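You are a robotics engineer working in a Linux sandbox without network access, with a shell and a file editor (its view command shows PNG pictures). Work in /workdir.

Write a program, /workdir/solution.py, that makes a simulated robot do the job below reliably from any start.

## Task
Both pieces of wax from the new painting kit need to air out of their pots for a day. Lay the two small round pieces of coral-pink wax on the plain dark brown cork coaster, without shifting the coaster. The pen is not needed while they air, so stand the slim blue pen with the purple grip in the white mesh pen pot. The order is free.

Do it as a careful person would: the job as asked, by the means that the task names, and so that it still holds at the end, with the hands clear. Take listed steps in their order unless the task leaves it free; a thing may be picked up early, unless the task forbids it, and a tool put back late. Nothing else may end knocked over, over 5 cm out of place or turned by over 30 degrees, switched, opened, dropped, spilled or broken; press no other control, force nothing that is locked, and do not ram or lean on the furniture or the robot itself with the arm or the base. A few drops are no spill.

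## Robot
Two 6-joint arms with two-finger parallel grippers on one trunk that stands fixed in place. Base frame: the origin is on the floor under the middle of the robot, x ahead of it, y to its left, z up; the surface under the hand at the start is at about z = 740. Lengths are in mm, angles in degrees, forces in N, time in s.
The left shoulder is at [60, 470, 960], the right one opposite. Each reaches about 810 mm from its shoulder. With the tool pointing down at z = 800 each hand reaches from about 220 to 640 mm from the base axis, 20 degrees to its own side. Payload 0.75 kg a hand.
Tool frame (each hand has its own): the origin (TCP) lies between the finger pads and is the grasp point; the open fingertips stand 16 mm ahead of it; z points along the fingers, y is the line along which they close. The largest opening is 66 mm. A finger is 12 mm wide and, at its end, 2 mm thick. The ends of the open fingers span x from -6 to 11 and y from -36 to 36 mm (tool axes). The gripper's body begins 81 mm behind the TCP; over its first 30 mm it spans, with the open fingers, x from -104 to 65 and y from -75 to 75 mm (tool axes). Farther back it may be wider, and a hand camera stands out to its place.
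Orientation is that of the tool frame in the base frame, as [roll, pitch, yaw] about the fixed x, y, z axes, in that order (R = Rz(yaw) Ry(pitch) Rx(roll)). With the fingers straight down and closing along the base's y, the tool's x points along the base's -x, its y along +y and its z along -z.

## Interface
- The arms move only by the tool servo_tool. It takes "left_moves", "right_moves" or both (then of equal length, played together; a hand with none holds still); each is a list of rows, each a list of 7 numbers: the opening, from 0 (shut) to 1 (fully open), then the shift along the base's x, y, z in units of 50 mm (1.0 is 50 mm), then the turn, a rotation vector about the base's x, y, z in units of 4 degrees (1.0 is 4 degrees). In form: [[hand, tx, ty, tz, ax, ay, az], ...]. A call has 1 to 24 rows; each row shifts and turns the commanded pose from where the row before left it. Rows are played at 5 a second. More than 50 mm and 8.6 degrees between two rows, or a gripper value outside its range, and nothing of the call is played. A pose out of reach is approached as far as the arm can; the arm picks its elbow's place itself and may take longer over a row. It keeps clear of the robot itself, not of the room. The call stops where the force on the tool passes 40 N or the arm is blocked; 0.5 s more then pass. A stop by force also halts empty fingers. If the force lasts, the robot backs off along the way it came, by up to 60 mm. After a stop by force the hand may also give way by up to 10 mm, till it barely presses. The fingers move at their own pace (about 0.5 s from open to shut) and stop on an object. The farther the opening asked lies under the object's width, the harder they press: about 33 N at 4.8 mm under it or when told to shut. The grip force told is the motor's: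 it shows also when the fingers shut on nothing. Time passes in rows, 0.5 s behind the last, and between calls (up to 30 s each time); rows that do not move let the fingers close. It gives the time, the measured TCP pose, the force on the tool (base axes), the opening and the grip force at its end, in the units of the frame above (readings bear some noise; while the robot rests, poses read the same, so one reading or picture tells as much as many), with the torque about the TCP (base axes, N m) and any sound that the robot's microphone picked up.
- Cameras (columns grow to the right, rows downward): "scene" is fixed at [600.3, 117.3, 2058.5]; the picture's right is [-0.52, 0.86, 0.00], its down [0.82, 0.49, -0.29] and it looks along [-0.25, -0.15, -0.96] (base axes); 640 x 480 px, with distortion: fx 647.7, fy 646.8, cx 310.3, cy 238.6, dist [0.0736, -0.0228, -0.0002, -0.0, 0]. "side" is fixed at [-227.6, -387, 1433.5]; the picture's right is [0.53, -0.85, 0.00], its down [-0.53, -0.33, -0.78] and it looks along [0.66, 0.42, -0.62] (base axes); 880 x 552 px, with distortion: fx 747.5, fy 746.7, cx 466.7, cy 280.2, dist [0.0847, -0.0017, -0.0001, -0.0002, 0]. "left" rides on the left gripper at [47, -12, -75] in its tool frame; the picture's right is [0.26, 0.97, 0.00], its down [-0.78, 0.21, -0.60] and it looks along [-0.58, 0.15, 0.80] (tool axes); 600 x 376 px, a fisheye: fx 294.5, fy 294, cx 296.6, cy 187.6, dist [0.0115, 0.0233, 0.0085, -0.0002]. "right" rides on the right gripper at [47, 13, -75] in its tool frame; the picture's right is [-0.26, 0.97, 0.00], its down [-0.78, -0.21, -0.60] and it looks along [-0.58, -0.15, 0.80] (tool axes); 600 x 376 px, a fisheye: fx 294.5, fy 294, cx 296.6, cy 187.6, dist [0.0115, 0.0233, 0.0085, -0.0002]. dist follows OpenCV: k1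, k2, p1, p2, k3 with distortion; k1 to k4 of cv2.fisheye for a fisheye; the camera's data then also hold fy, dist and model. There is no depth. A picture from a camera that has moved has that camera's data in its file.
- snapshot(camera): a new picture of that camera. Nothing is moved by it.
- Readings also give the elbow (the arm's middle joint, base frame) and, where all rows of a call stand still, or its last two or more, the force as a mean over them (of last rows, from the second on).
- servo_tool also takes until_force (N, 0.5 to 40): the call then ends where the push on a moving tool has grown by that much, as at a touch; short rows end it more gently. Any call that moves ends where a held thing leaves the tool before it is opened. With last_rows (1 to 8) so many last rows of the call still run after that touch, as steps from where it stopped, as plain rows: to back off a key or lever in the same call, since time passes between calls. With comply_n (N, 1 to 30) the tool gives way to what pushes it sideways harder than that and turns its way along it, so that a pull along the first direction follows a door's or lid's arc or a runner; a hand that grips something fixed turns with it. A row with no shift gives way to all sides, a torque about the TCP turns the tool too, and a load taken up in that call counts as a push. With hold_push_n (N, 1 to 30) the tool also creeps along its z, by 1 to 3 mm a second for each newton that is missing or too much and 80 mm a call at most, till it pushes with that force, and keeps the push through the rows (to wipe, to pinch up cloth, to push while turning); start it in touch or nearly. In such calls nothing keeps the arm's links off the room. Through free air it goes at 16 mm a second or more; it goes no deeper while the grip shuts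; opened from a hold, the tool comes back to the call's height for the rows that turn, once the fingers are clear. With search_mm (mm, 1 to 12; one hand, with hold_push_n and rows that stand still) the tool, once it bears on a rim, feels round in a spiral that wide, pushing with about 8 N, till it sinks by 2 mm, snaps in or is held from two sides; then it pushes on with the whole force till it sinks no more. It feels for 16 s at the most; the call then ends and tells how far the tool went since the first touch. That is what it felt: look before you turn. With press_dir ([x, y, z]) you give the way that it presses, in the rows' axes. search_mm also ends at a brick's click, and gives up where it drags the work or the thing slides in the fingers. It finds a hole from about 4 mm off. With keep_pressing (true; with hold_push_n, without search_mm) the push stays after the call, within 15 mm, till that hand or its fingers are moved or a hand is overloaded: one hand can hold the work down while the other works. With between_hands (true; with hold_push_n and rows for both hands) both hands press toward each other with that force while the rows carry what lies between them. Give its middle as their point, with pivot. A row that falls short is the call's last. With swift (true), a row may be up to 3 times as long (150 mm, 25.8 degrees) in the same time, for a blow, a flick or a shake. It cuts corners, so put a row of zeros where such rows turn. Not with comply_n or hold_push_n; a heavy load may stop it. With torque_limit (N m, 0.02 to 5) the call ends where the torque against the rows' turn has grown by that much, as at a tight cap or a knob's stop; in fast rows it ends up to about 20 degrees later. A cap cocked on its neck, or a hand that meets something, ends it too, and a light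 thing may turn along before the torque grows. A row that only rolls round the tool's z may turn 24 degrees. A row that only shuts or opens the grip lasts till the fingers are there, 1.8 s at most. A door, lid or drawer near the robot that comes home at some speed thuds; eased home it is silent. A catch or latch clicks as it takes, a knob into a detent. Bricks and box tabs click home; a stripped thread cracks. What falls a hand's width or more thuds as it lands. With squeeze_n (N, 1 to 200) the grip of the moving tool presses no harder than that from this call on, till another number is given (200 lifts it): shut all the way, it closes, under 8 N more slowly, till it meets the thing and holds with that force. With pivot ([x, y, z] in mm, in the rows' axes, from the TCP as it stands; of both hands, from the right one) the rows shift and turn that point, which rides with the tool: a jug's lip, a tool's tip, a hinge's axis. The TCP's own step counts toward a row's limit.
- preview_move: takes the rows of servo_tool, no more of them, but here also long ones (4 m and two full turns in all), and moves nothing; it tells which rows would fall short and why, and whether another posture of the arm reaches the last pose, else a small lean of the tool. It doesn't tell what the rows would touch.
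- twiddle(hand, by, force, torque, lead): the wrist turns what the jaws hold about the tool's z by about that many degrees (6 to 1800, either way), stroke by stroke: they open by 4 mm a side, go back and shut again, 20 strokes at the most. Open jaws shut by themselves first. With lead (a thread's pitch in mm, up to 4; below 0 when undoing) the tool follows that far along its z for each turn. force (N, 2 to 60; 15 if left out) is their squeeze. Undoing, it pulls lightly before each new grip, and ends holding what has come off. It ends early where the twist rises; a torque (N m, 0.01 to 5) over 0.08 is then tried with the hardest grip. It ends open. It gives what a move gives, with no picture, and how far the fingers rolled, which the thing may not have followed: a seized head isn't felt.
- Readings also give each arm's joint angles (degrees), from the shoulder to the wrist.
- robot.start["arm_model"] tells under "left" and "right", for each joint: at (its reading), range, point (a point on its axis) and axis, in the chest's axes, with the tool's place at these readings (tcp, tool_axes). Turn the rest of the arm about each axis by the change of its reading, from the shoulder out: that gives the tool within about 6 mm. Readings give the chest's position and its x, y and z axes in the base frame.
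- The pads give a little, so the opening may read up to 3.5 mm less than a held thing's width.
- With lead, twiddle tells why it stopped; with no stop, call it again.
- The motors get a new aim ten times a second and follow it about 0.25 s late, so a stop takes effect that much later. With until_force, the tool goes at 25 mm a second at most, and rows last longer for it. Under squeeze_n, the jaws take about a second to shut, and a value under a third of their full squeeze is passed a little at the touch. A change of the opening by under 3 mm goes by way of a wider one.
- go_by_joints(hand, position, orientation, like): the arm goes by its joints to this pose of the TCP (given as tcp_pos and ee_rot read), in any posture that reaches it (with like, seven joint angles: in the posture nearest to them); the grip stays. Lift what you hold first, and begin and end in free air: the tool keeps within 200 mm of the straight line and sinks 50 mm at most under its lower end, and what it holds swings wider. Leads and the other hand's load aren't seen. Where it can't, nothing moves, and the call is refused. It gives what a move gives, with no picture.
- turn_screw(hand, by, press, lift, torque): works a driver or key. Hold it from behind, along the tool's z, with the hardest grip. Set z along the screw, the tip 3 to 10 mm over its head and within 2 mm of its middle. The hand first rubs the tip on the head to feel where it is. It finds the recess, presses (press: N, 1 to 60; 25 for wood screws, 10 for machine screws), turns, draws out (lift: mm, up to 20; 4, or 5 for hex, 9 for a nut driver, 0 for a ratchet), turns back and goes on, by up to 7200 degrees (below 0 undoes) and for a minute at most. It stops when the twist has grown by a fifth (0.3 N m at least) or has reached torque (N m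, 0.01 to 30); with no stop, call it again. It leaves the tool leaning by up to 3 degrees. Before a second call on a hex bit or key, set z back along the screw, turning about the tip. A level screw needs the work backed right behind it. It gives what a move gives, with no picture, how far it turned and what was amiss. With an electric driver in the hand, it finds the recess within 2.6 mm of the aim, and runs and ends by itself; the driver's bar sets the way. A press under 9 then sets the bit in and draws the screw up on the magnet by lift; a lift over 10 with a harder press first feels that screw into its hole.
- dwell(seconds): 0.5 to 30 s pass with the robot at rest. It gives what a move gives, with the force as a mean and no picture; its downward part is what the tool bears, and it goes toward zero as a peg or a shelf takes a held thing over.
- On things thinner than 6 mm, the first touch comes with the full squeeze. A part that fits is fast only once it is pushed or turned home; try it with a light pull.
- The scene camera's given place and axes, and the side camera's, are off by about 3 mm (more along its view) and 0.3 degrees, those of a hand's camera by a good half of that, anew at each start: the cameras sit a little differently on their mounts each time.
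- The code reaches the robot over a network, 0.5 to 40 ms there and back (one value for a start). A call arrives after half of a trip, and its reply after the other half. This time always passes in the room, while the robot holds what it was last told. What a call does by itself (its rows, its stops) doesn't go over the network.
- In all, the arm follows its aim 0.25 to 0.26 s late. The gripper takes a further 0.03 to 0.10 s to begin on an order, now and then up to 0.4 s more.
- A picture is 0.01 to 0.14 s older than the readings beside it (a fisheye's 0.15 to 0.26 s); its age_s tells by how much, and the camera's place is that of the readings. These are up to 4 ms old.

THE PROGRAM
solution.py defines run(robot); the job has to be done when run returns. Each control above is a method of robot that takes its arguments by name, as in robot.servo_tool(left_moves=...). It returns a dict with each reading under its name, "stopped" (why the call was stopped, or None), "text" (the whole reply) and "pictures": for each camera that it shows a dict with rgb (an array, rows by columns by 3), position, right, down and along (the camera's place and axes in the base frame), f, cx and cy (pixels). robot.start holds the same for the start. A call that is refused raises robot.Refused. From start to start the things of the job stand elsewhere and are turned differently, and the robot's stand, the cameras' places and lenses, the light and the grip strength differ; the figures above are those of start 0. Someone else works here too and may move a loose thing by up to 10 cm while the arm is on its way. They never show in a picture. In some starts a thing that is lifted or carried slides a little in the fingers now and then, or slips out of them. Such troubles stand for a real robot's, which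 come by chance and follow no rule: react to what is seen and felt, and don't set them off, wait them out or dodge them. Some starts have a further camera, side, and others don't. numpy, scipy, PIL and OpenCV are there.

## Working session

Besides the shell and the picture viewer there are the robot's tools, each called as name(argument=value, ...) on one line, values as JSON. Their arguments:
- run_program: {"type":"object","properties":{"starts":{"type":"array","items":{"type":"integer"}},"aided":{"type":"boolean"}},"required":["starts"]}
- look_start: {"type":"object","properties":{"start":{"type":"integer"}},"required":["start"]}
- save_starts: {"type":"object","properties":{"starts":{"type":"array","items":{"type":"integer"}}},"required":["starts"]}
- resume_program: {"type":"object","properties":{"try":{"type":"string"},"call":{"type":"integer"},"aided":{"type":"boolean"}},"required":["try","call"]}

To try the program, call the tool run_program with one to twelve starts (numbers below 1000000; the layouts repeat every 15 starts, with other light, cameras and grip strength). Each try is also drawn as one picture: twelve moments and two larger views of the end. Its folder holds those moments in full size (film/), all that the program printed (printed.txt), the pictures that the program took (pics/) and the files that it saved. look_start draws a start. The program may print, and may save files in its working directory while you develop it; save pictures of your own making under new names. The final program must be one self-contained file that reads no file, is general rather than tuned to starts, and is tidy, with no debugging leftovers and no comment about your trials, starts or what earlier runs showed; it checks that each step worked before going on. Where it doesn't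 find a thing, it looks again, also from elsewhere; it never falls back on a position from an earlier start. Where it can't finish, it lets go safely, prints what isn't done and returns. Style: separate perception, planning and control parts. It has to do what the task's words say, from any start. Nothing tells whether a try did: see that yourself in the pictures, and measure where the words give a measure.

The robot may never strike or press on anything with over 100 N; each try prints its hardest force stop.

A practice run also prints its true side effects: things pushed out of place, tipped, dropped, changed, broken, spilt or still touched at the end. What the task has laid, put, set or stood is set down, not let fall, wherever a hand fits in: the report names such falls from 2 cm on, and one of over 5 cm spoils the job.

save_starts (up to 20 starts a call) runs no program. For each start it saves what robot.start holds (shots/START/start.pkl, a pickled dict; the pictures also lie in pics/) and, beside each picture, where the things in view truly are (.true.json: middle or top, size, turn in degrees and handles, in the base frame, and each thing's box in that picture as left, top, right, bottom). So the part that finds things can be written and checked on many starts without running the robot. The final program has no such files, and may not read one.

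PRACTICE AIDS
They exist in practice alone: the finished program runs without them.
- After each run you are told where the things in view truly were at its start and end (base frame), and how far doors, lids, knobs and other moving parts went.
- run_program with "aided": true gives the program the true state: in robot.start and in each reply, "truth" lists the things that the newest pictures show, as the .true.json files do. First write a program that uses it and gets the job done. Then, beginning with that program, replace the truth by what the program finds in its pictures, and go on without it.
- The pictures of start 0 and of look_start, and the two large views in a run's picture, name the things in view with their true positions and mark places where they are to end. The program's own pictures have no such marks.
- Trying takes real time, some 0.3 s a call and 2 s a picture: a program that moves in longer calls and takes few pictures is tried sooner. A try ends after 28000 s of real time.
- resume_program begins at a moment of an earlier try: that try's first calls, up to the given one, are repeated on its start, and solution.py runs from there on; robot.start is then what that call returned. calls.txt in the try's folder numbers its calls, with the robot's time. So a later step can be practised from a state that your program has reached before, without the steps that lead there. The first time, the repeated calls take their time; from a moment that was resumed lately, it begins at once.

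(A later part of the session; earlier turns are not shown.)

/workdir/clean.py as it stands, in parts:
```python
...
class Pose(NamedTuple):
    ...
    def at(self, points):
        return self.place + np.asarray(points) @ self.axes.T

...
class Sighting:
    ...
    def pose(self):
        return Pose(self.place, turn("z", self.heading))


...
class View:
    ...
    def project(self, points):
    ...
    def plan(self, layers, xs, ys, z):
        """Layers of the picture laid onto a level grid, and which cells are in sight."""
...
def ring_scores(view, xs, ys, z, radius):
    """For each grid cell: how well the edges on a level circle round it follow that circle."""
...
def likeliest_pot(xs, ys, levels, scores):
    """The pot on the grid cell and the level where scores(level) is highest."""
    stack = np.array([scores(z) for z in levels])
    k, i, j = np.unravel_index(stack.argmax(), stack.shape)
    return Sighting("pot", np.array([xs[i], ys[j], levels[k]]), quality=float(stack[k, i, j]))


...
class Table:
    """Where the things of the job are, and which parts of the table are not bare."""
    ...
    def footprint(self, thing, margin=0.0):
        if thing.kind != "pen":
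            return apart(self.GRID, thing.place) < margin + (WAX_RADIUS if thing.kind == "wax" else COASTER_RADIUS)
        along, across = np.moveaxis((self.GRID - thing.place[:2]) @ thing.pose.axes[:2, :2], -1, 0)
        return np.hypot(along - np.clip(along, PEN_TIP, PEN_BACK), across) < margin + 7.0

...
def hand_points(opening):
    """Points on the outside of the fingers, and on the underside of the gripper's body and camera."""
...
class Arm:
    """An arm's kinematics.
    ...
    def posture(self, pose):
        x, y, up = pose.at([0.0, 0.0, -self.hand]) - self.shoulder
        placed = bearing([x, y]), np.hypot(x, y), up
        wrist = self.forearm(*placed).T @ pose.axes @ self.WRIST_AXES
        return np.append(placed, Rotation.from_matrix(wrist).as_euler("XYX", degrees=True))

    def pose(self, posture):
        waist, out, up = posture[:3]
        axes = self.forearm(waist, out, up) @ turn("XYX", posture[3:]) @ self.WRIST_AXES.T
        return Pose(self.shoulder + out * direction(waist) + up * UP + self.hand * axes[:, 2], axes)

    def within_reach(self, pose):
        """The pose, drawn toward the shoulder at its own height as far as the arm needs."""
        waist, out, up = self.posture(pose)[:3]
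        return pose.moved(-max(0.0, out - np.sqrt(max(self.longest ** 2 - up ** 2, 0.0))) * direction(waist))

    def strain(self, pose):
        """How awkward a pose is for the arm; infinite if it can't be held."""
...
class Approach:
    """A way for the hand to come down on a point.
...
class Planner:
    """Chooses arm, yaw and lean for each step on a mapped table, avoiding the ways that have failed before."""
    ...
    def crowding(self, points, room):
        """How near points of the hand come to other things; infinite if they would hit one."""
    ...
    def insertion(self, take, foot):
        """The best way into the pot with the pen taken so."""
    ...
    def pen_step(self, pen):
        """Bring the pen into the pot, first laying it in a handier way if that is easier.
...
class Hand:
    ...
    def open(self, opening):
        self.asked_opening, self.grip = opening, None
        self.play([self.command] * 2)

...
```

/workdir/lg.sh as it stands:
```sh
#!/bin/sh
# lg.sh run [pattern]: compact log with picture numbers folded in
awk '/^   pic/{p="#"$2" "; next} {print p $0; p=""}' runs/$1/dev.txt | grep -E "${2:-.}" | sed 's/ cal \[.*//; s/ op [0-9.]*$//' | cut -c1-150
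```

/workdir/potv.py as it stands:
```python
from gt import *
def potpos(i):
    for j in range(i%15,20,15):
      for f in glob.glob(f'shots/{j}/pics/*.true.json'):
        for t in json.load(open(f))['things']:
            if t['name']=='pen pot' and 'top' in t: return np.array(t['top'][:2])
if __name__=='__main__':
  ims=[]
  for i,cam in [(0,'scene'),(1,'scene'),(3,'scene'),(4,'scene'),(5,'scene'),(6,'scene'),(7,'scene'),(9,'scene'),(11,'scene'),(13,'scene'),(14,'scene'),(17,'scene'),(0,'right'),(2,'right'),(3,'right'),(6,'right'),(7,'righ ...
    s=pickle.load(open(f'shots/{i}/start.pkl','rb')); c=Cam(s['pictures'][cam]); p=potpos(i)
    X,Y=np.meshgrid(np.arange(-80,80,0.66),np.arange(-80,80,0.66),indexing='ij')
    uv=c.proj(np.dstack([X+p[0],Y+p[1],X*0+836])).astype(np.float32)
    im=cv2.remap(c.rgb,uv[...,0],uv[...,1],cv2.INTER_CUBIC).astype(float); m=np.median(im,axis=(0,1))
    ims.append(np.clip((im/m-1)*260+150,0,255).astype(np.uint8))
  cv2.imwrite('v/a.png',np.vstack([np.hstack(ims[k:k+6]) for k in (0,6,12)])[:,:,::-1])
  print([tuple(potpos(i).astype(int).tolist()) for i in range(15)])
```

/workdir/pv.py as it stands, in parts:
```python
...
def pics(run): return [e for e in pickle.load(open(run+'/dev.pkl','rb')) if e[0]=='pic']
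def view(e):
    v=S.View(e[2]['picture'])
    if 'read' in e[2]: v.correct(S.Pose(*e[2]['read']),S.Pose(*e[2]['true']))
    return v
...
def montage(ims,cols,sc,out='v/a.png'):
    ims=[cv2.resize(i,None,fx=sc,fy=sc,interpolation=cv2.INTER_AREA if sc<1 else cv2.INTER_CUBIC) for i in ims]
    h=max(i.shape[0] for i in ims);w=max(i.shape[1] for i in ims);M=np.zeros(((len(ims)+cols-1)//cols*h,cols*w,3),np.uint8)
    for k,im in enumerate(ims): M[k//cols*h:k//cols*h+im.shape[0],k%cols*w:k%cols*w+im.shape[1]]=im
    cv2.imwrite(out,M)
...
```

```bash
cd /workdir && for s in 7 5; do echo == $s; ./lg.sh 010_start$s 'survey|TAKE|SETB|creep|closed|held pen|rim'; done; for s in 6 8; do echo == $s; ./lg.sh 010_start$s 'TAKE|SETB|creep|closed|held pen|rim'; done
```

```text
== 7
#0 survey wax[437.7,-30.5,740.]q0.88 wax[297.1,207.,740.]q0.88 coaster[414.7,188.3,740.]q0.94 pen[322.4,-121.4,740.]q0.70 pot[496.,-157.,740.]q0.61 14
TAKE wax left lean 24.0 yaw -53 [0.,0.,0.] cost 3.3
#6 survey wax[462.7,-90.3,740.]q0.91 wax[297.,207.,740.]q0.88 coaster[414.7,188.2,740.]q0.93 pen[322.3,-121.4,740.]q0.69 pot[496.,-157.,740.]q0.61 145
TAKE wax right lean 16.0 yaw -32 [0.,0.,0.] cost 8.7
43 r creep True [463.,-87.8,764.9] fric [3.7,5.,4.8] dz 2.3 tipz 747.6 F [9.5,11.1,9.5]
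46 r closed 24.6 12.7 [462.6,-87.6,763.8]
63 r creep False [301.5,2.5,764.9] fric [5.6,3.8,5.7] dz -0.5 tipz 747.6 F [-1.8,-3.8,4.]
#12 survey wax[309.2,-1.5,740.]q0.92 wax[297.1,207.,740.]q0.88 coaster[414.7,188.2,740.]q0.94 pen[322.5,-121.6,740.]q0.70 pot[496.,-157.,740.]q0.61 14
TAKE wax left lean 0.0 yaw -78 [0.,0.,0.] cost 0.2
89 l creep True [297.4,204.1,757.7] fric [6.2,6.9,5.8] dz -2.1 tipz 741.7 F [-6.2,8.9,14.4]
92 l closed 24.6 12.8 [298.3,203.7,757.4]
104 l creep False [429.,176.7,765.] fric [6.8,5.1,6.1] dz 0.6 tipz 749.0 F [-2.,0.5,3.]
#21 survey wax[427.2,179.4,745.]q1.00 wax[309.2,-1.5,740.]q0.92 coaster[414.7,188.4,740.]q0.93 pen[322.3,-121.5,740.]q0.69 pot[496.,-157.,740.]q0.61 1
TAKE wax left lean 0.0 yaw -62 [0.,0.,0.] cost 0.1
129 l creep True [310.8,-3.1,754.8] fric [5.3,6.,6.] dz -1.6 tipz 738.8 F [-4.6,10.7,11.7]
132 l closed 24.6 13.0 [310.5,-3.4,754.5]
143 l creep False [401.1,199.5,763.5] fric [4.4,5.4,5.5] dz 0.6 tipz 747.5 F [-2.5,1.8,4.6]
#30 survey wax[401.5,202.7,745.]q0.87 wax[427.5,179.4,745.]q0.83 coaster[414.6,188.4,740.]q0.82 pen[322.4,-121.5,740.]q0.69 pot[496.,-157.,740.]q0.61 
TAKE pen right lean 0.0 yaw 325 [15.,0.,0.] cost 1.7
165 r creep True [311.8,-113.8,762.9] fric [5.5,5.6,5.2] dz 1.9 tipz 746.9 F [-5.2,-8.9,9.3]
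168 r closed 6.2 33.4 [311.3,-114.1,762.2]
183 r creep False [360.5,-69.9,765.] fric [5.5,5.7,5.4] dz 0.1 tipz 749.0 F [-7.2,-11.8,3.7]
#36 survey wax[427.7,179.3,745.]q0.90 wax[401.4,202.7,745.]q0.87 coaster[414.5,188.4,740.]q0.82 pen[354.1,-64.7,740.]q0.67 pot[496.,-157.,740.]q0.61 -
TAKE pen right lean -17.0 yaw 133 [-25.,0.,0.] cost 6.7
210 r creep True [331.4,-41.6,762.] fric [4.5,5.5,4.9] dz -1.5 tipz 745.8 F [-1.5,-3.7,9.3]
212 r closed 12.1 32.8 [331.6,-40.9,761.7]
#42 held pen ['[2.,-1.3,0.6]', '[0.3,-1.3,-0.9]']
231 r creep False [507.2,-168.,937.8] fric [4.9,6.2,2.3] dz 2.0 tipz 922.2 F [-5.2,-6.9,3.3]
#43 rim None
250 r creep False [332.4,-43.4,762.7] fric [4.9,5.,4.5] dz -1.4 tipz 746.5 F [-7.2,-18.4,3.6]
#44 survey wax[401.5,202.8,745.]q0.89 wax[427.6,179.2,745.]q0.88 coaster[414.6,188.4,740.]q0.82 pen[353.4,-67.8,740.]q0.67 pot[496.,-157.,740.]q0.61 -
TAKE pen right lean -30.0 yaw 132 [-25.,0.,0.] cost 4.9
278 r creep True [333.1,-40.5,760.3] fric [5.5,6.,6.3] dz -0.7 tipz 744.9 F [-3.1,-3.8,10.2]
280 r closed 12.1 32.8 [333.,-41.2,760.2]
#50 held pen ['[2.4,1.5,-0.8]', '[-1.6,2.2,2.9]']
298 r creep False [513.7,-167.1,929.6] fric [6.3,5.6,5.6] dz 1.2 tipz 913.0 F [-4.,-2.3,4.4]
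#51 rim ('[0.,3.,2.]', 0.64)
305 r creep False [499.,-161.1,850.] fric [5.6,6.,4.5] dz -0.4 tipz 833.4 F [-8.6,-9.,3.1]
#52 survey wax[401.4,202.7,745.]q0.87 wax[427.4,179.5,745.]q0.83 coaster[414.6,188.4,740.]q0.82 pot[494.5,-157.,740.]q0.63 None inpot True
== 5
#0 survey wax[482.4,288.4,740.]q0.89 wax[404.3,-80.8,740.]q0.88 coaster[369.2,129.8,740.]q0.95 pen[289.3,-160.1,740.]q0.74 pot[541.,-218.5,740.]q0.50 
TAKE wax right lean 0.0 yaw 49 [0.,0.,0.] cost 0.0
23 r creep True [407.,-80.6,758.3] fric [5.3,4.8,5.5] dz -1.0 tipz 742.3 F [-0.4,-1.4,9.7]
26 r closed 24.4 15.3 [407.7,-80.1,759.4]
38 r creep False [299.6,0.9,759.7] fric [4.7,4.6,4.8] dz -0.5 tipz 743.7 F [3.5,5.1,5.8]
#6 survey wax[300.7,-3.,740.]q0.92 wax[482.4,288.3,740.]q0.89 coaster[369.2,129.8,740.]q0.95 pen[289.2,-160.,740.]q0.74 pot[541.,-218.5,740.]q0.49 -14
TAKE wax left lean 0.0 yaw -3 [0.,0.,0.] cost 0.5
66 l creep True [304.,-1.9,759.4] fric [6.,4.9,5.7] dz 0.6 tipz 743.4 F [-10.3,20.2,10.1]
68 l closed 24.6 14.8 [303.4,-2.8,759.1]
81 l creep False [382.6,113.7,766.9] fric [2.6,6.,5.3] dz 0.1 tipz 750.8 F [-7.2,8.,3.5]
#15 survey wax[482.4,288.4,740.]q0.89 wax[381.5,118.,745.]q0.89 coaster[369.2,129.7,740.]q0.84 pen[289.2,-160.1,740.]q0.74 pot[541.,-218.5,740.]q0.49 
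TAKE wax left lean 0.0 yaw 22 [0.,0.,0.] cost 0.2
105 l creep True [483.4,291.3,760.4] fric [6.1,5.5,5.] dz 0.4 tipz 744.4 F [-7.,2.,9.2]
108 l closed 24.5 14.8 [483.,292.,759.7]
122 l creep False [355.4,143.6,767.1] fric [2.6,4.5,6.3] dz -0.4 tipz 751.1 F [-2.8,3.6,5.2]
#24 survey wax[355.2,142.6,745.]q0.98 wax[381.3,117.8,745.]q0.98 coaster[369.,129.9,740.]q0.78 pen[289.1,-160.2,740.]q0.73 pot[541.,-218.5,740.]q0.49 
TAKE pen right lean -30.0 yaw 32 [15.,0.,0.] cost 3.2
147 r creep True [281.9,-166.4,757.8] fric [5.3,5.5,6.1] dz -0.7 tipz 742.4 F [-0.6,-0.8,11.5]
149 r closed 6.4 26.0 [282.,-166.2,757.3]
161 r creep True [342.4,-187.,761.9] fric [5.5,4.8,4.5] dz 2.3 tipz 746.5 F [-0.8,-0.5,9.2]
#30 survey wax[355.2,142.7,745.]q0.98 wax[381.6,117.9,745.]q0.91 coaster[369.1,129.7,740.]q0.77 pen[349.4,-181.2,740.]q0.76 pot[541.,-218.5,740.]q0.50
TAKE pen right lean -20.0 yaw 46 [41.,0.,0.] cost 3.5
190 r creep True [323.8,-206.4,759.] fric [5.3,5.2,6.4] dz 1.4 tipz 742.9 F [-9.4,-9.7,10.6]
192 r closed 6.8 25.9 [325.4,-207.5,758.]
203 r creep False [324.8,-266.4,759.8] fric [5.,4.9,5.7] dz 0.1 tipz 743.8 F [-8.,-6.4,3.9]
#36 survey wax[355.1,142.8,745.]q0.96 wax[381.5,118.,745.]q0.82 coaster[369.1,129.9,740.]q0.79 pen[352.1,-242.1,740.]q0.75 pot[541.,-218.5,740.]q0.50 
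TAKE pen right lean -20.0 yaw 48 [15.,0.,0.] cost 5.3
226 r creep True [344.5,-250.2,758.4] fric [4.6,5.3,5.] dz -1.1 tipz 742.3 F [6.4,5.5,10.6]
228 r closed 6.5 25.9 [344.7,-250.2,757.8]
241 r creep False [398.7,-191.8,759.5] fric [4.9,5.1,5.] dz -0.0 tipz 743.4 F [-6.3,-7.5,4.4]
#42 survey wax[355.,142.8,745.]q0.96 wax[381.2,118.1,745.]q0.91 coaster[369.1,129.9,740.]q0.78 pen[400.7,-184.2,740.]q0.66 pot[541.,-218.5,740.]q0.49 
TAKE pen right lean -30.0 yaw -89 [41.,0.,0.] cost 12.5
269 r creep True [398.6,-233.6,756.8] fric [5.9,6.,6.6] dz -3.4 tipz 741.4 F [-3.1,-3.4,14.1]
271 r closed 6.4 25.7 [398.3,-233.4,755.6]
#48 held pen ['[0.3,-4.2,5.7]', '[0.4,-5.5,-0.7]']
288 r creep False [565.5,-229.2,930.9] fric [6.6,6.,3.4] dz -0.1 tipz 914.0 F [-4.2,-4.7,3.2]
#49 rim ('[1.,-5.,-6.]', 0.49)
299 r creep False [555.2,-227.2,845.5] fric [3.4,5.7,5.5] dz 0.5 tipz 828.6 F [-2.7,-2.8,8.5]
#50 survey wax[354.9,142.6,745.]q0.96 wax[381.1,118.2,745.]q0.91 coaster[369.2,129.8,740.]q0.79 pot[539.5,-218.5,740.]q0.49 None inpot True
== 6
TAKE wax left lean 8.0 yaw -65 [0.,0.,0.] cost 0.4
26 l creep True [294.8,-28.7,758.] fric [3.9,5.,4.5] dz -3.1 tipz 741.2 F [-4.6,9.3,8.6]
30 l closed 24.5 16.1 [295.6,-29.2,758.]
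42 l creep False [326.2,123.3,764.7] fric [5.9,5.,5.8] dz 0.4 tipz 747.9 F [0.1,0.9,5.3]
TAKE wax left lean 0.0 yaw -33 [0.,0.,0.] cost 0.0
64 l creep True [379.4,265.5,757.1] fric [5.9,6.1,4.1] dz 1.0 tipz 741.1 F [-8.5,5.8,10.3]
67 l closed 24.5 12.8 [379.3,264.9,756.8]
80 l creep False [304.4,154.9,763.8] fric [5.4,5.7,5.5] dz -1.2 tipz 747.8 F [-2.9,4.,5.3]
TAKE pen right lean -30.0 yaw 58 [-25.,0.,0.] cost 0.0
104 r creep True [276.6,-138.,758.] fric [4.5,5.1,5.1] dz -0.5 tipz 742.6 F [2.8,3.6,9.8]
106 r closed 11.9 32.6 [276.5,-138.,757.6]
#24 held pen ['[-0.2,-0.3,1.]', '[0.6,-1.1,-1.]']
124 r creep False [493.,-184.5,936.3] fric [5.1,3.6,-1.3] dz 1.6 tipz 919.4 F [-7.1,-3.5,2.6]
#25 rim ('[8.,1.,-8.]', 0.51)
133 r creep False [500.7,-198.2,847.3] fric [-1.3,5.7,5.5] dz 0.6 tipz 830.4 F [-6.5,-1.6,8.2]
== 8
TAKE wax left lean 0.0 yaw -88 [0.,0.,0.] cost 1.5
24 l creep True [331.5,215.3,758.4] fric [5.4,5.7,6.1] dz -1.6 tipz 742.4 F [-0.9,0.3,13.6]
27 l closed 24.5 13.9 [331.4,215.4,757.7]
39 l creep False [330.6,118.3,764.8] fric [4.7,3.9,4.8] dz -0.1 tipz 748.8 F [-9.1,11.,2.7]
TAKE wax left lean 8.0 yaw -92 [0.,0.,0.] cost 0.8
64 l creep True [323.7,-31.8,759.] fric [4.9,3.8,4.4] dz -0.0 tipz 742.2 F [2.2,-1.9,9.2]
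66 l closed 24.5 13.8 [323.5,-32.8,758.5]
78 l creep False [331.8,84.2,766.] fric [5.5,5.1,4.7] dz 0.7 tipz 749.1 F [0.9,-0.1,4.6]
TAKE pen right lean -30.0 yaw 83 [41.,0.,0.] cost 1.6
104 r creep True [322.2,-120.7,759.8] fric [5.4,4.5,5.7] dz -1.2 tipz 744.5 F [1.,3.3,9.4]
106 r closed 6.5 24.9 [321.9,-120.8,758.8]
#24 held pen ['[-4.8,-1.3,5.6]', '[0.4,-11.8,-0.7]']
124 r creep False [448.6,-217.1,931.3] fric [5.7,6.5,2.8] dz 1.4 tipz 914.0 F [-4.9,-5.7,2.]
#25 rim ('[4.,-2.,-2.]', 0.58)
132 r creep False [443.7,-208.5,847.7] fric [2.8,5.6,5.2] dz -0.2 tipz 830.4 F [0.6,0.1,4.9]
```

```bash
cd /workdir && python3 pv.py runs/010_start7 2 0.9 42 43 50 51 && ./lg.sh 010_start7 . | sed -n '/#42/,/#44/p'; ./lg.sh 010_start5 . | sed -n '/#24/,/#43/p' | grep -E 'survey|TAKE|swing|sight|opened' | cut -c1-250; grep survey runs/010_start5/dev.txt | cut -c90-
```

```text
#42 held pen ['[2.,-1.3,0.6]', '[0.3,-1.3,-0.9]']
222 r sight pot [-3.4,1.,10.4] 0.0 0.6 tool [15.4,45.4,212.2]
225 r move [510.9,-167.8,999.8] err [1.3,5.3,-3.6] [0.9,-2.1,1.5] F [-12.6,-15.3,-1.7]
226 r move [510.9,-167.8,979.8] err [3.5,7.2,1.9] [1.,-2.4,1.3] F [0.4,2.2,6.2]
226 r move [509.5,-165.9,963.8] err [-0.8,-1.1,-5.8] [-0.8,0.1,0.4] F [3.7,8.2,2.3]
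231 r creep False [507.2,-168.,937.8] fric [4.9,6.2,2.3] dz 2.0 tipz 922.2 F [-5.2,-6.9,3.3]
232 r move [502.5,-161.,883.8] err [-1.,-1.3,6.] [0.5,0.1,-0.5] F [1.7,2.3,4.7]
#43 rim None
233 r lifted [502.2,-161.2,894.] th 5.6
235 r move [502.2,-161.2,1000.] err [1.4,1.5,-24.8] [-2.,1.5,0.7] F [0.6,0.6,-7.9]
242 r swing [332.6,-41.2,918.5] err [0.9,-1.5,-2.5] [-0.4,1.8,-1.3] F [-7.4,-14.9,-1.9]
243 r move [332.6,-41.2,800.5] err [1.,0.2,-0.1] [-0.4,2.1,-1.] F [0.2,0.8,4.9]
244 r move [332.6,-41.2,786.5] err [-0.7,0.2,-0.3] [0.2,0.1,-0.2] F [1.2,1.,5.]
245 r move [334.4,-37.5,775.1] err [0.4,-1.4,0.3] [-0.4,-0.2,0.2] F [-0.2,-2.1,4.5]
250 r creep False [332.4,-43.4,762.7] fric [4.9,5.,4.5] dz -1.4 tipz 746.5 F [-7.2,-18.4,3.6]
251 r opened 23.8 [332.5,-42.9,762.3]
252 r lifted [333.9,-39.4,771.9] th 5.6
254 r move [333.9,-39.4,975.] err [-1.,0.4,-27.3] [-1.9,1.,-0.1] F [1.1,-0.4,-8.6]
260 r swing [300.,-470.1,999.9] err [0.3,2.1,-2.6] [1.5,-0.8,0.7] F [12.2,0.4,3.6]
#44 survey wax[401.5,202.8,745.]q0.89 wax[427.6,179.2,745.]q0.88 coaster[414.6,188.4,740.]q0.82 pen[353.4,-67.8,740.]q0.67 pot[496.,-157.,740.]q0.61 -
#24 survey wax[355.2,142.6,745.]q0.98 wax[381.3,117.8,745.]q0.98 coaster[369.,129.9,740.]q0.78 pen[289.1,-160.2,740.]q0.73 pot[541.,-218.5,740.]q0.49 
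TAKE pen right lean -30.0 yaw 32 [15.,0.,0.] cost 3.2
132 r opened 36.4 [297.5,-466.2,1002.]
135 r swing [282.1,-164.7,975.4] err [-0.8,1.5,0.1] [0.1,-0.4,-0.3] F [-10.9,-14.,-3.4]
#26 137 r sight pen [-0.3,-0.6,-1.3] -1.3 0.94 tool [-64.6,-3.8,101.2]
#27 138 r sight pen [0.1,-0.5,-0.5] -1.5 0.96 tool [-40.8,-2.1,53.5]
#28 140 r sight pen [-0.1,0.1,1.1] -1.4 0.95 tool [-27.4,-0.5,27.2]
#29 147 r sight pen [-0.,-0.,1.2] -1.5 0.97 tool [-16.1,1.5,9.3]
152 r swing [343.5,-186.5,816.1] err [2.3,2.1,-0.8] [0.7,-0.1,-0.5] F [-14.,-11.4,2.2]
170 r opened 23.6 [342.5,-186.,763.1]
176 r swing [300.2,-470.,1000.2] err [-2.,3.,-3.4] [-0.3,0.4,0.9] F [11.5,1.2,2.9]
#30 survey wax[355.2,142.7,745.]q0.98 wax[381.6,117.9,745.]q0.91 coaster[369.1,129.7,740.]q0.77 pen[349.4,-181.2,740.]q0.76 pot[541.,-218.5,740.]q0.50
TAKE pen right lean -20.0 yaw 46 [41.,0.,0.] cost 3.5
178 r opened 35.6 [298.,-468.,996.5]
181 r swing [324.6,-207.1,976.1] err [-1.8,-1.7,-2.8] [-0.1,0.2,0.1] F [-11.2,-12.3,-3.7]
#32 183 r sight pen [0.3,-0.4,-1.6] -1.6 0.87 tool [-74.8,-2.,100.9]
#33 184 r sight pen [-0.1,-0.5,0.4] -1.6 0.86 tool [-55.4,-2.6,47.4]
#34 185 r sight pen [-0.1,-0.4,0.2] -1.6 0.85 tool [-48.5,1.,26.9]
#35 190 r sight pen [-0.3,-0.4,2.] -1.6 0.8 tool [-38.7,0.1,3.3]
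196 r swing [325.1,-264.9,816.2] err [-1.1,1.1,-10.9] [-0.7,1.2,-0.2] F [9.2,8.7,-6.3]
205 r opened 23.8 [324.8,-266.6,759.7]
211 r swing [300.2,-470.,1000.2] err [1.6,4.7,-4.5] [-0.2,-0.,0.6] F [12.3,1.4,3.6]
#36 survey wax[355.1,142.8,745.]q0.96 wax[381.5,118.,745.]q0.82 coaster[369.1,129.9,740.]q0.79 pen[352.1,-242.1,740.]q0.75 pot[541.,-218.5,740.]q0.50 
TAKE pen right lean -20.0 yaw 48 [15.,0.,0.] cost 5.3
213 r opened 35.8 [301.9,-466.1,995.4]
215 r swing [345.5,-249.4,976.1] err [2.4,0.7,-2.6] [0.2,0.,-0.3] F [-12.,-10.,-4.5]
#38 217 r sight pen [0.,-0.5,-1.6] -1.4 0.93 tool [-46.1,-0.2,111.3]
#39 218 r sight pen [0.1,-0.4,-0.] -1.7 0.91 tool [-31.4,-1.2,57.6]
#40 220 r sight pen [-0.1,-0.2,0.7] -1.5 0.88 tool [-21.9,0.3,34.6]
#41 226 r sight pen [-0.1,-0.2,1.6] -1.6 0.85 tool [-15.6,-0.,11.4]
233 r swing [400.,-190.8,914.] err [-0.8,-2.6,-3.2] [-0.6,1.2,-0.7] F [-11.9,-12.9,-1.4]
243 r opened 23.6 [398.8,-191.8,759.6]
250 r swing [300.2,-470.,1000.2] err [0.6,2.1,-2.5] [0.2,-1.,1.] F [12.5,1.,3.8]
#42 survey wax[355.,142.8,745.]q0.96 wax[381.2,118.1,745.]q0.91 coaster[369.1,129.9,740.]q0.78 pen[400.7,-184.2,740.]q0.66 pot[541.,-218.5,740.]q0.49 
TAKE pen right lean -30.0 yaw -89 [41.,0.,0.] cost 12.5
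252 r opened 35.8 [300.5,-467.9,997.5]
256 r swing [401.7,-231.8,975.4] err [-2.4,-1.6,-2.7] [-2.,-1.3,0.1] F [-11.9,-6.2,-2.]
95 pen[289.3,-160.1,740.]q0.74 pot[541.,-218.5,740.]q0.50 -148 inpot False
 pen[289.2,-160.,740.]q0.74 pot[541.,-218.5,740.]q0.49 -147 inpot False
4 pen[289.2,-160.1,740.]q0.74 pot[541.,-218.5,740.]q0.49 -147 inpot False
8 pen[289.1,-160.2,740.]q0.73 pot[541.,-218.5,740.]q0.49 -148 inpot False
77 pen[349.4,-181.2,740.]q0.76 pot[541.,-218.5,740.]q0.50 -134 inpot False
9 pen[352.1,-242.1,740.]q0.75 pot[541.,-218.5,740.]q0.50 -132 inpot False
8 pen[400.7,-184.2,740.]q0.66 pot[541.,-218.5,740.]q0.49 -89 inpot False
79 pot[539.5,-218.5,740.]q0.49 None inpot True
```

View /workdir/v/a.png

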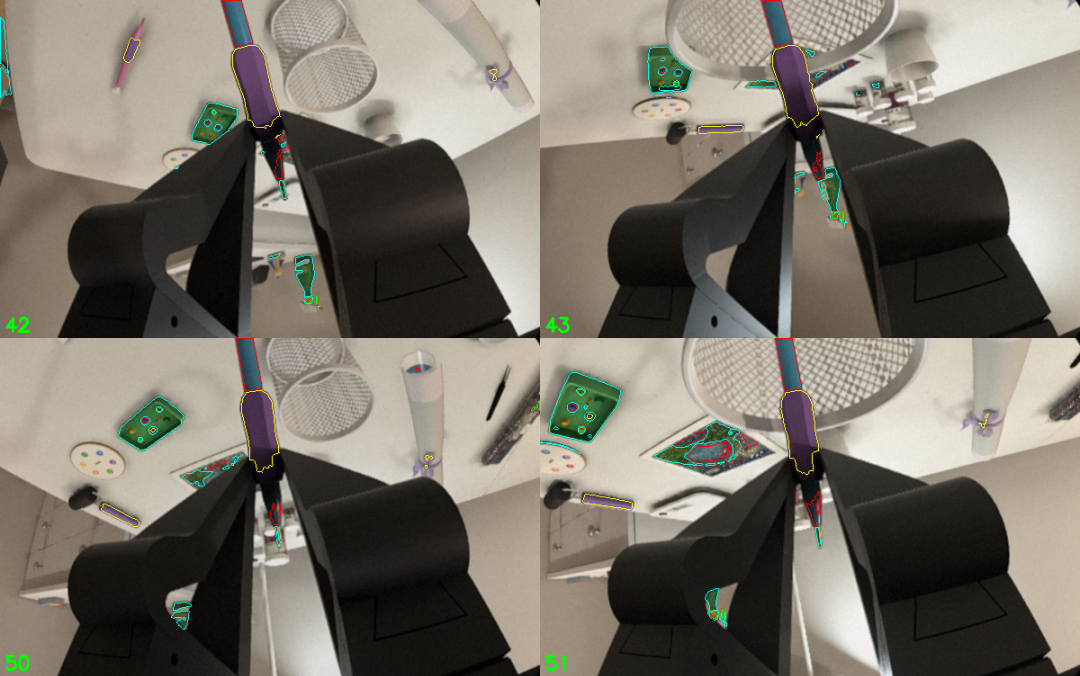

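```bash
cd /workdir && cat tplan.py | head -30; cat > dbg5.py <<'E'
import pv,clean as S,numpy as np,pickle,itertools
from dataclasses import replace
st=pickle.load(open('shots/5/start.pkl','rb'))
arms=[S.Arm(st,s) for s in('left','right')]
P=pv.pics('runs/010_start5')
for k in (24,30,36,42):
    t=S.Table(pv.view(P[k])); pl=S.Planner(arms,t,[]); pen=t.pen
    s=pl.pen_step(pen)
    print(k,np.round(pen.place),round(pen.heading),'take',round(s.take.cost,1),'bring',round(s.bring.cost,1),'onward',round(s.onward,1),getattr(s.bring,'anchor',None))
    room=t.room(without=[pen])
    for arm,(station,foot,yaw,dis),lean in itertools.product(arms[1:],S.PEN_HOLDS,S.PEN_LEANS):
        take=S.Approach(arm,pen,np.array([station,0,0.]),yaw,lean); ins=pl.insertion(take,foot)
        low=take.pose(0); pts=S.hand_points(36.0); high=arm.within_reach(take.pose(60.))
        print('   ',station,lean,'strain',round(arm.strain(low),1),round(arm.strain(high),1),np.round(arm.posture(low)),'crowd',round(pl.crowding(np.concatenate([low.at(pts),high.at(pts)]),room),1),'ins',ins and round(ins.cost,1))
E
python3 dbg5.py
```

```text
import sys,pickle,time,numpy as np
import solution as S
from gt import alltruth
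from potv import potpos
np.set_printoptions(precision=0,suppress=True,linewidth=200)
def truth_table(i):
    s=pickle.load(open(f'shots/{i}/start.pkl','rb')); T=alltruth(i)
    t=S.Table.__new__(S.Table); t.clutter=np.zeros(t.GRID.shape[:2],bool); t.pen_in_pot=False
    mk=lambda k,n:[S.Sighting(k,np.array([*x['centre'][:2],740.]),x['yaw'] if k=='pen' else 0.) for x in T if x['name']==n]
    v=S.Table(S.View(s['pictures']['scene']))
    t.waxes=mk('wax','piece of pink wax'); t.coaster=(mk('coaster','round cork coaster')+[v.coaster])[0]; t.pen=(mk('pen','blue drill pen')+[v.pen])[0]; t.pot=S.Sighting('pot',np.array([*potpos(i),740.]))
    for x in T:
        if 'centre' in x and 'size' in x and 'pen' not in x['name']: t.clutter|=S.apart(t.GRID,x['centre'])<x['size'][0]/2
    return s,t
def desc(st):
    a=st.take; b=st.bring; arm=a.arm
    rad=lambda ap,y:(y-S.bearing(ap.place-arm.shoulder)+180)%360-180
    o=f"{a.anchor.kind} {a.anchor.place[:2]} {arm.side[0]} lean {a.lean:.0f} yo {rad(a.anchor,a.yaw+a.anchor.heading):.0f} c{a.cost:.1f} q{arm.posture(a.pose(0))[1:]}"
    if isinstance(b,S.Approach): return o+f" -> {b.anchor.kind} {b.anchor.place[:2]} {b.point[:2]} yo {rad(b.anchor,b.yaw):.0f} c{b.cost:.1f} q{arm.posture(b.pose(0))[1:]}"
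    return o+f" st {a.point[0]} -> {b.pot.place[:2]} yo {rad(b.pot,b.yaw):.0f} c{b.cost:.1f} low {b.lowest(a.anchor.pose.inside(a.pose(0))):.0f} q{arm.posture(b.pose(4,a.anchor.pose.inside(a.pose(0))))[1:]}"
if __name__=='__main__':
  for i in range(int(sys.argv[1]),int(sys.argv[2])):
    s,t=truth_table(i); arms=[S.Arm(s,x) for x in('left','right')]; t0=time.time()
    print('layout',i,len(t.waxes))
    for k in range(5):
        st=S.Planner(arms,t,[]).steps()
        if not st: break
        st=st[0]; print('  ',desc(st))
        if st.take.anchor.kind=='pen': t.pen=None
        else: st.take.anchor.place=st.bring.anchor.pose.at(st.bring.point)
24 [ 289. -160.  740.] -148 take 3.2 bring 0.0 onward 9.4 Sighting(kind='spot', place=array([ 350., -180.,  740.]), heading=225, quality=1.0, doubt=0.0)
    -25.0 -30.0 strain 0.0 0.0 [ 48. 510. -32.   8.  83.  13.] crowd 13.0 ins 1.7
    -25.0 -24.0 strain 0.0 0.0 [ 49. 491. -22.   7.  75.  13.] crowd 13.0 ins 2.2
    -25.0 -17.0 strain 0.0 0.0 [ 50. 468. -13.   5.  65.  14.] crowd 13.0 ins 2.5
    -25.0 -10.0 strain 0.0 0.0 [ 51. 445.  -7.   4.  55.  16.] crowd 13.0 ins 2.8
    41.0 -30.0 strain 7.9 6.9 [  66.  253.  -32. -119.   18.  -30.] crowd inf ins 2.0
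    41.0 -24.0 strain inf 6.2 [ 63. 270. -22. -91.  12. -61.] crowd inf ins 2.3
    41.0 -17.0 strain inf 4.4 [  61.  291.  -13.  -39.   13. -114.] crowd inf ins 2.7
    41.0 -10.0 strain 5.7 3.1 [  59.  313.   -7.  -13.   20. -142.] crowd inf ins 3.0
30 [ 349. -181.  740.] -134 take 3.5 bring 0.0 onward 9.6 Sighting(kind='spot', place=array([ 350., -240.,  740.]), heading=225, quality=1.0, doubt=0.0)
    -25.0 -30.0 strain 0.3 0.2 [ 45. 540. -32.  -0.  90.  -1.] crowd 13.0 ins 1.7
    -25.0 -24.0 strain 0.0 0.0 [ 45. 521. -22.  -0.  81.  -1.] crowd 13.0 ins 2.2
    -25.0 -17.0 strain 0.0 0.0 [ 45. 497. -13.  -0.  70.  -1.] crowd 13.0 ins 2.5
    -25.0 -10.0 strain 0.0 0.0 [ 45. 472.  -7.  -0.  60.  -1.] crowd 13.0 ins 2.8
    41.0 -30.0 strain inf inf [ 44. 261. -32. 175.  12.   3.] crowd 5.2 ins 2.0
    41.0 -24.0 strain inf inf [ 44. 281. -22. 158.   2.  21.] crowd 4.5 ins 2.3
    41.0 -17.0 strain inf inf [ 45. 305. -13.   3.  10. 176.] crowd 4.0 ins 2.7
    41.0 -10.0 strain inf inf [ 45. 330.  -7.   1.  21. 178.] crowd 1.0 ins 3.0
36 [ 352. -242.  740.] -132 take 5.3 bring 0.7 onward 9.7 Sighting(kind='spot', place=array([ 400., -180.,  740.]), heading=270, quality=1.0, doubt=0.0)
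    -25.0 -30.0 strain 0.0 0.0 [ 41. 500. -32.  -4.  82.  -6.] crowd 16.9 ins 1.7
    -25.0 -24.0 strain 0.0 0.0 [ 40. 481. -22.  -3.  73.  -6.] crowd 16.1 ins 2.2
    -25.0 -17.0 strain 0.0 0.0 [ 40. 457. -13.  -3.  64.  -6.] crowd 16.0 ins 2.5
    -25.0 -10.0 strain 0.0 0.0 [ 39. 433.  -7.  -2.  54.  -7.] crowd 13.0 ins 2.8
    41.0 -30.0 strain inf inf [ 32. 226. -32. 153.  18.  11.] crowd 7.9 ins 2.0
    41.0 -24.0 strain inf inf [ 33. 245. -22. 133.   8.  33.] crowd 7.9 ins 2.3
    41.0 -17.0 strain inf 6.5 [ 34. 268. -13.  34.   7. 133.] crowd 7.9 ins 2.7
    41.0 -10.0 strain 7.7 inf [ 35. 293.  -7.   7.  17. 161.] crowd 7.9 ins 3.0
42 [ 401. -184.  740.] -89 take 12.5 bring 2.0 onward 0.0 None
    -25.0 -30.0 strain 0.4 0.4 [ 51. 537. -32. -19.  83. -34.] crowd 13.0 ins 1.7
    -25.0 -24.0 strain 0.2 0.2 [ 50. 522. -22. -16.  76. -35.] crowd 16.0 ins 2.2
    -25.0 -17.0 strain 0.2 0.2 [ 48. 504. -13. -13.  68. -37.] crowd 16.0 ins 2.5
    -25.0 -10.0 strain 0.2 0.2 [ 46. 487.  -7.  -8.  59. -41.] crowd 16.0 ins 2.8
    41.0 -30.0 strain 1.5 1.3 [ 22. 370. -32.  56.  34.  62.] crowd 9.5 ins 2.0
    41.0 -24.0 strain 1.6 1.3 [ 25. 378. -22.  44.  32.  76.] crowd 9.1 ins 2.3
    41.0 -17.0 strain 1.6 1.4 [ 28. 388. -13.  29.  33.  93.] crowd 9.5 ins 2.7
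    41.0 -10.0 strain 1.6 1.6 [ 31. 400.  -7.  15.  36. 108.] crowd 9.4 ins 3.0
```

```bash
cd /workdir && cat > dbg5b.py <<'E'
import pv,clean as S,numpy as np,cv2,sys
ims=[]
for run,k in [(a.split(':')[0],int(a.split(':')[1])) for a in sys.argv[1:]]:
    P=pv.pics('runs/'+run); e=P[k]; v=pv.view(e); t=S.Table(v)
    ch,_=v.plan([e[2]['picture']['rgb'][...,c] for c in (2,1,0)],t.XS,t.YS,744.)
    im=np.stack(ch,-1).astype(np.uint8); ov=im.copy()
    ov[t.clutter]=(0,0,255)
    for th in t.landmarks: ov[t.clutter&t.footprint(th,8.0)]=(0,255,0)
    ims+= [im[:200,60:460],ov[:200,60:460]]
pv.montage(ims,2,1.5)
E
python3 dbg5b.py 010_start5:24 010_start5:30 010_start7:30
```

```text
(no output)
```

View /workdir/v/a.png

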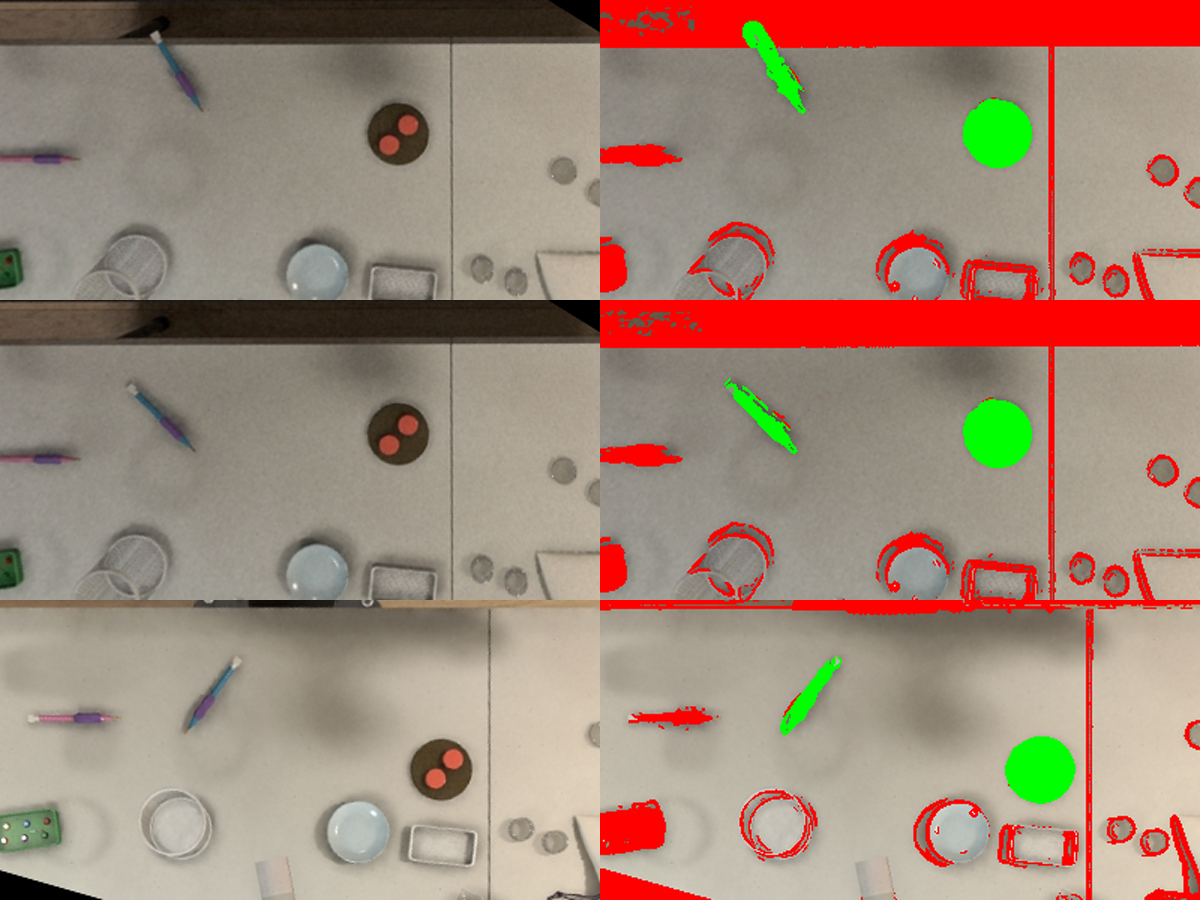

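```bash
cd /workdir && cat > rimt2.py <<'E'
import pv,clean as S,numpy as np,glob,sys,cv2,inspect
src=inspect.getsource(S.ring_scores).replace('0.7)','FLOOR)'); exec(src,S.__dict__)
def best(v,p):
    xs,ys=(np.arange(a-90,a+90,1.0) for a in p[:2])
    q=S.likeliest_pot(xs,ys,p[2]+np.arange(-14.,13.,2.),lambda z:S.ring_scores(v,xs,ys,z+96,39)); return q
for r in sorted(glob.glob('runs/010*')):
    P=pv.pics(r)
    for k,e in enumerate(P):
        if 'pot' in e[2]:
            v=pv.view(e); p=e[2]['pot']; o=[]
            for f in (0.7,0.5,0.4,0.3):
                S.FLOOR=f; q=best(v,p); o.append(f"{np.round(q.place-p)} {q.quality:.2f}")
            xs,ys=(np.arange(a-90,a+90,1.0) for a in p[:2])
            ang=np.linspace(0,6.28,100); ring=p+np.c_[39*np.cos(ang),39*np.sin(ang),96+0*ang]; px=v.project(ring).round().astype(int)
            ok=(px[:,0]>=0)&(px[:,0]<600)&(px[:,1]>=0)&(px[:,1]<376)
            print(r,k,'vis',ok.mean(),*o,sep=' | ')
E
python3 rimt2.py
```

```text
runs/010_start5 | 49 | vis | 0.57 | [ 1. -5. -6.] 0.49 | [ 1. -5. -6.] 0.69 | [-5.  0.  0.] 0.70 | [-5.  0.  0.] 0.70
runs/010_start6 | 25 | vis | 0.53 | [ 8.  1. -8.] 0.51 | [ 8.  1. -8.] 0.72 | [ 5. -3. -4.] 0.82 | [ 5. -3. -4.] 0.82
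runs/010_start7 | 43 | vis | 0.66 | [ 30. -11. -14.] 0.47 | [2. 2. 2.] 0.62 | [1. 2. 2.] 0.68 | [1. 2. 2.] 0.68
runs/010_start7 | 51 | vis | 0.67 | [0. 3. 2.] 0.64 | [0. 3. 2.] 0.78 | [0. 3. 2.] 0.78 | [0. 3. 2.] 0.78
runs/010_start8 | 25 | vis | 0.66 | [ 4. -2. -2.] 0.58 | [ 4. -1. -2.] 0.66 | [ 4. -1. -2.] 0.66 | [ 4. -1. -2.] 0.66
```

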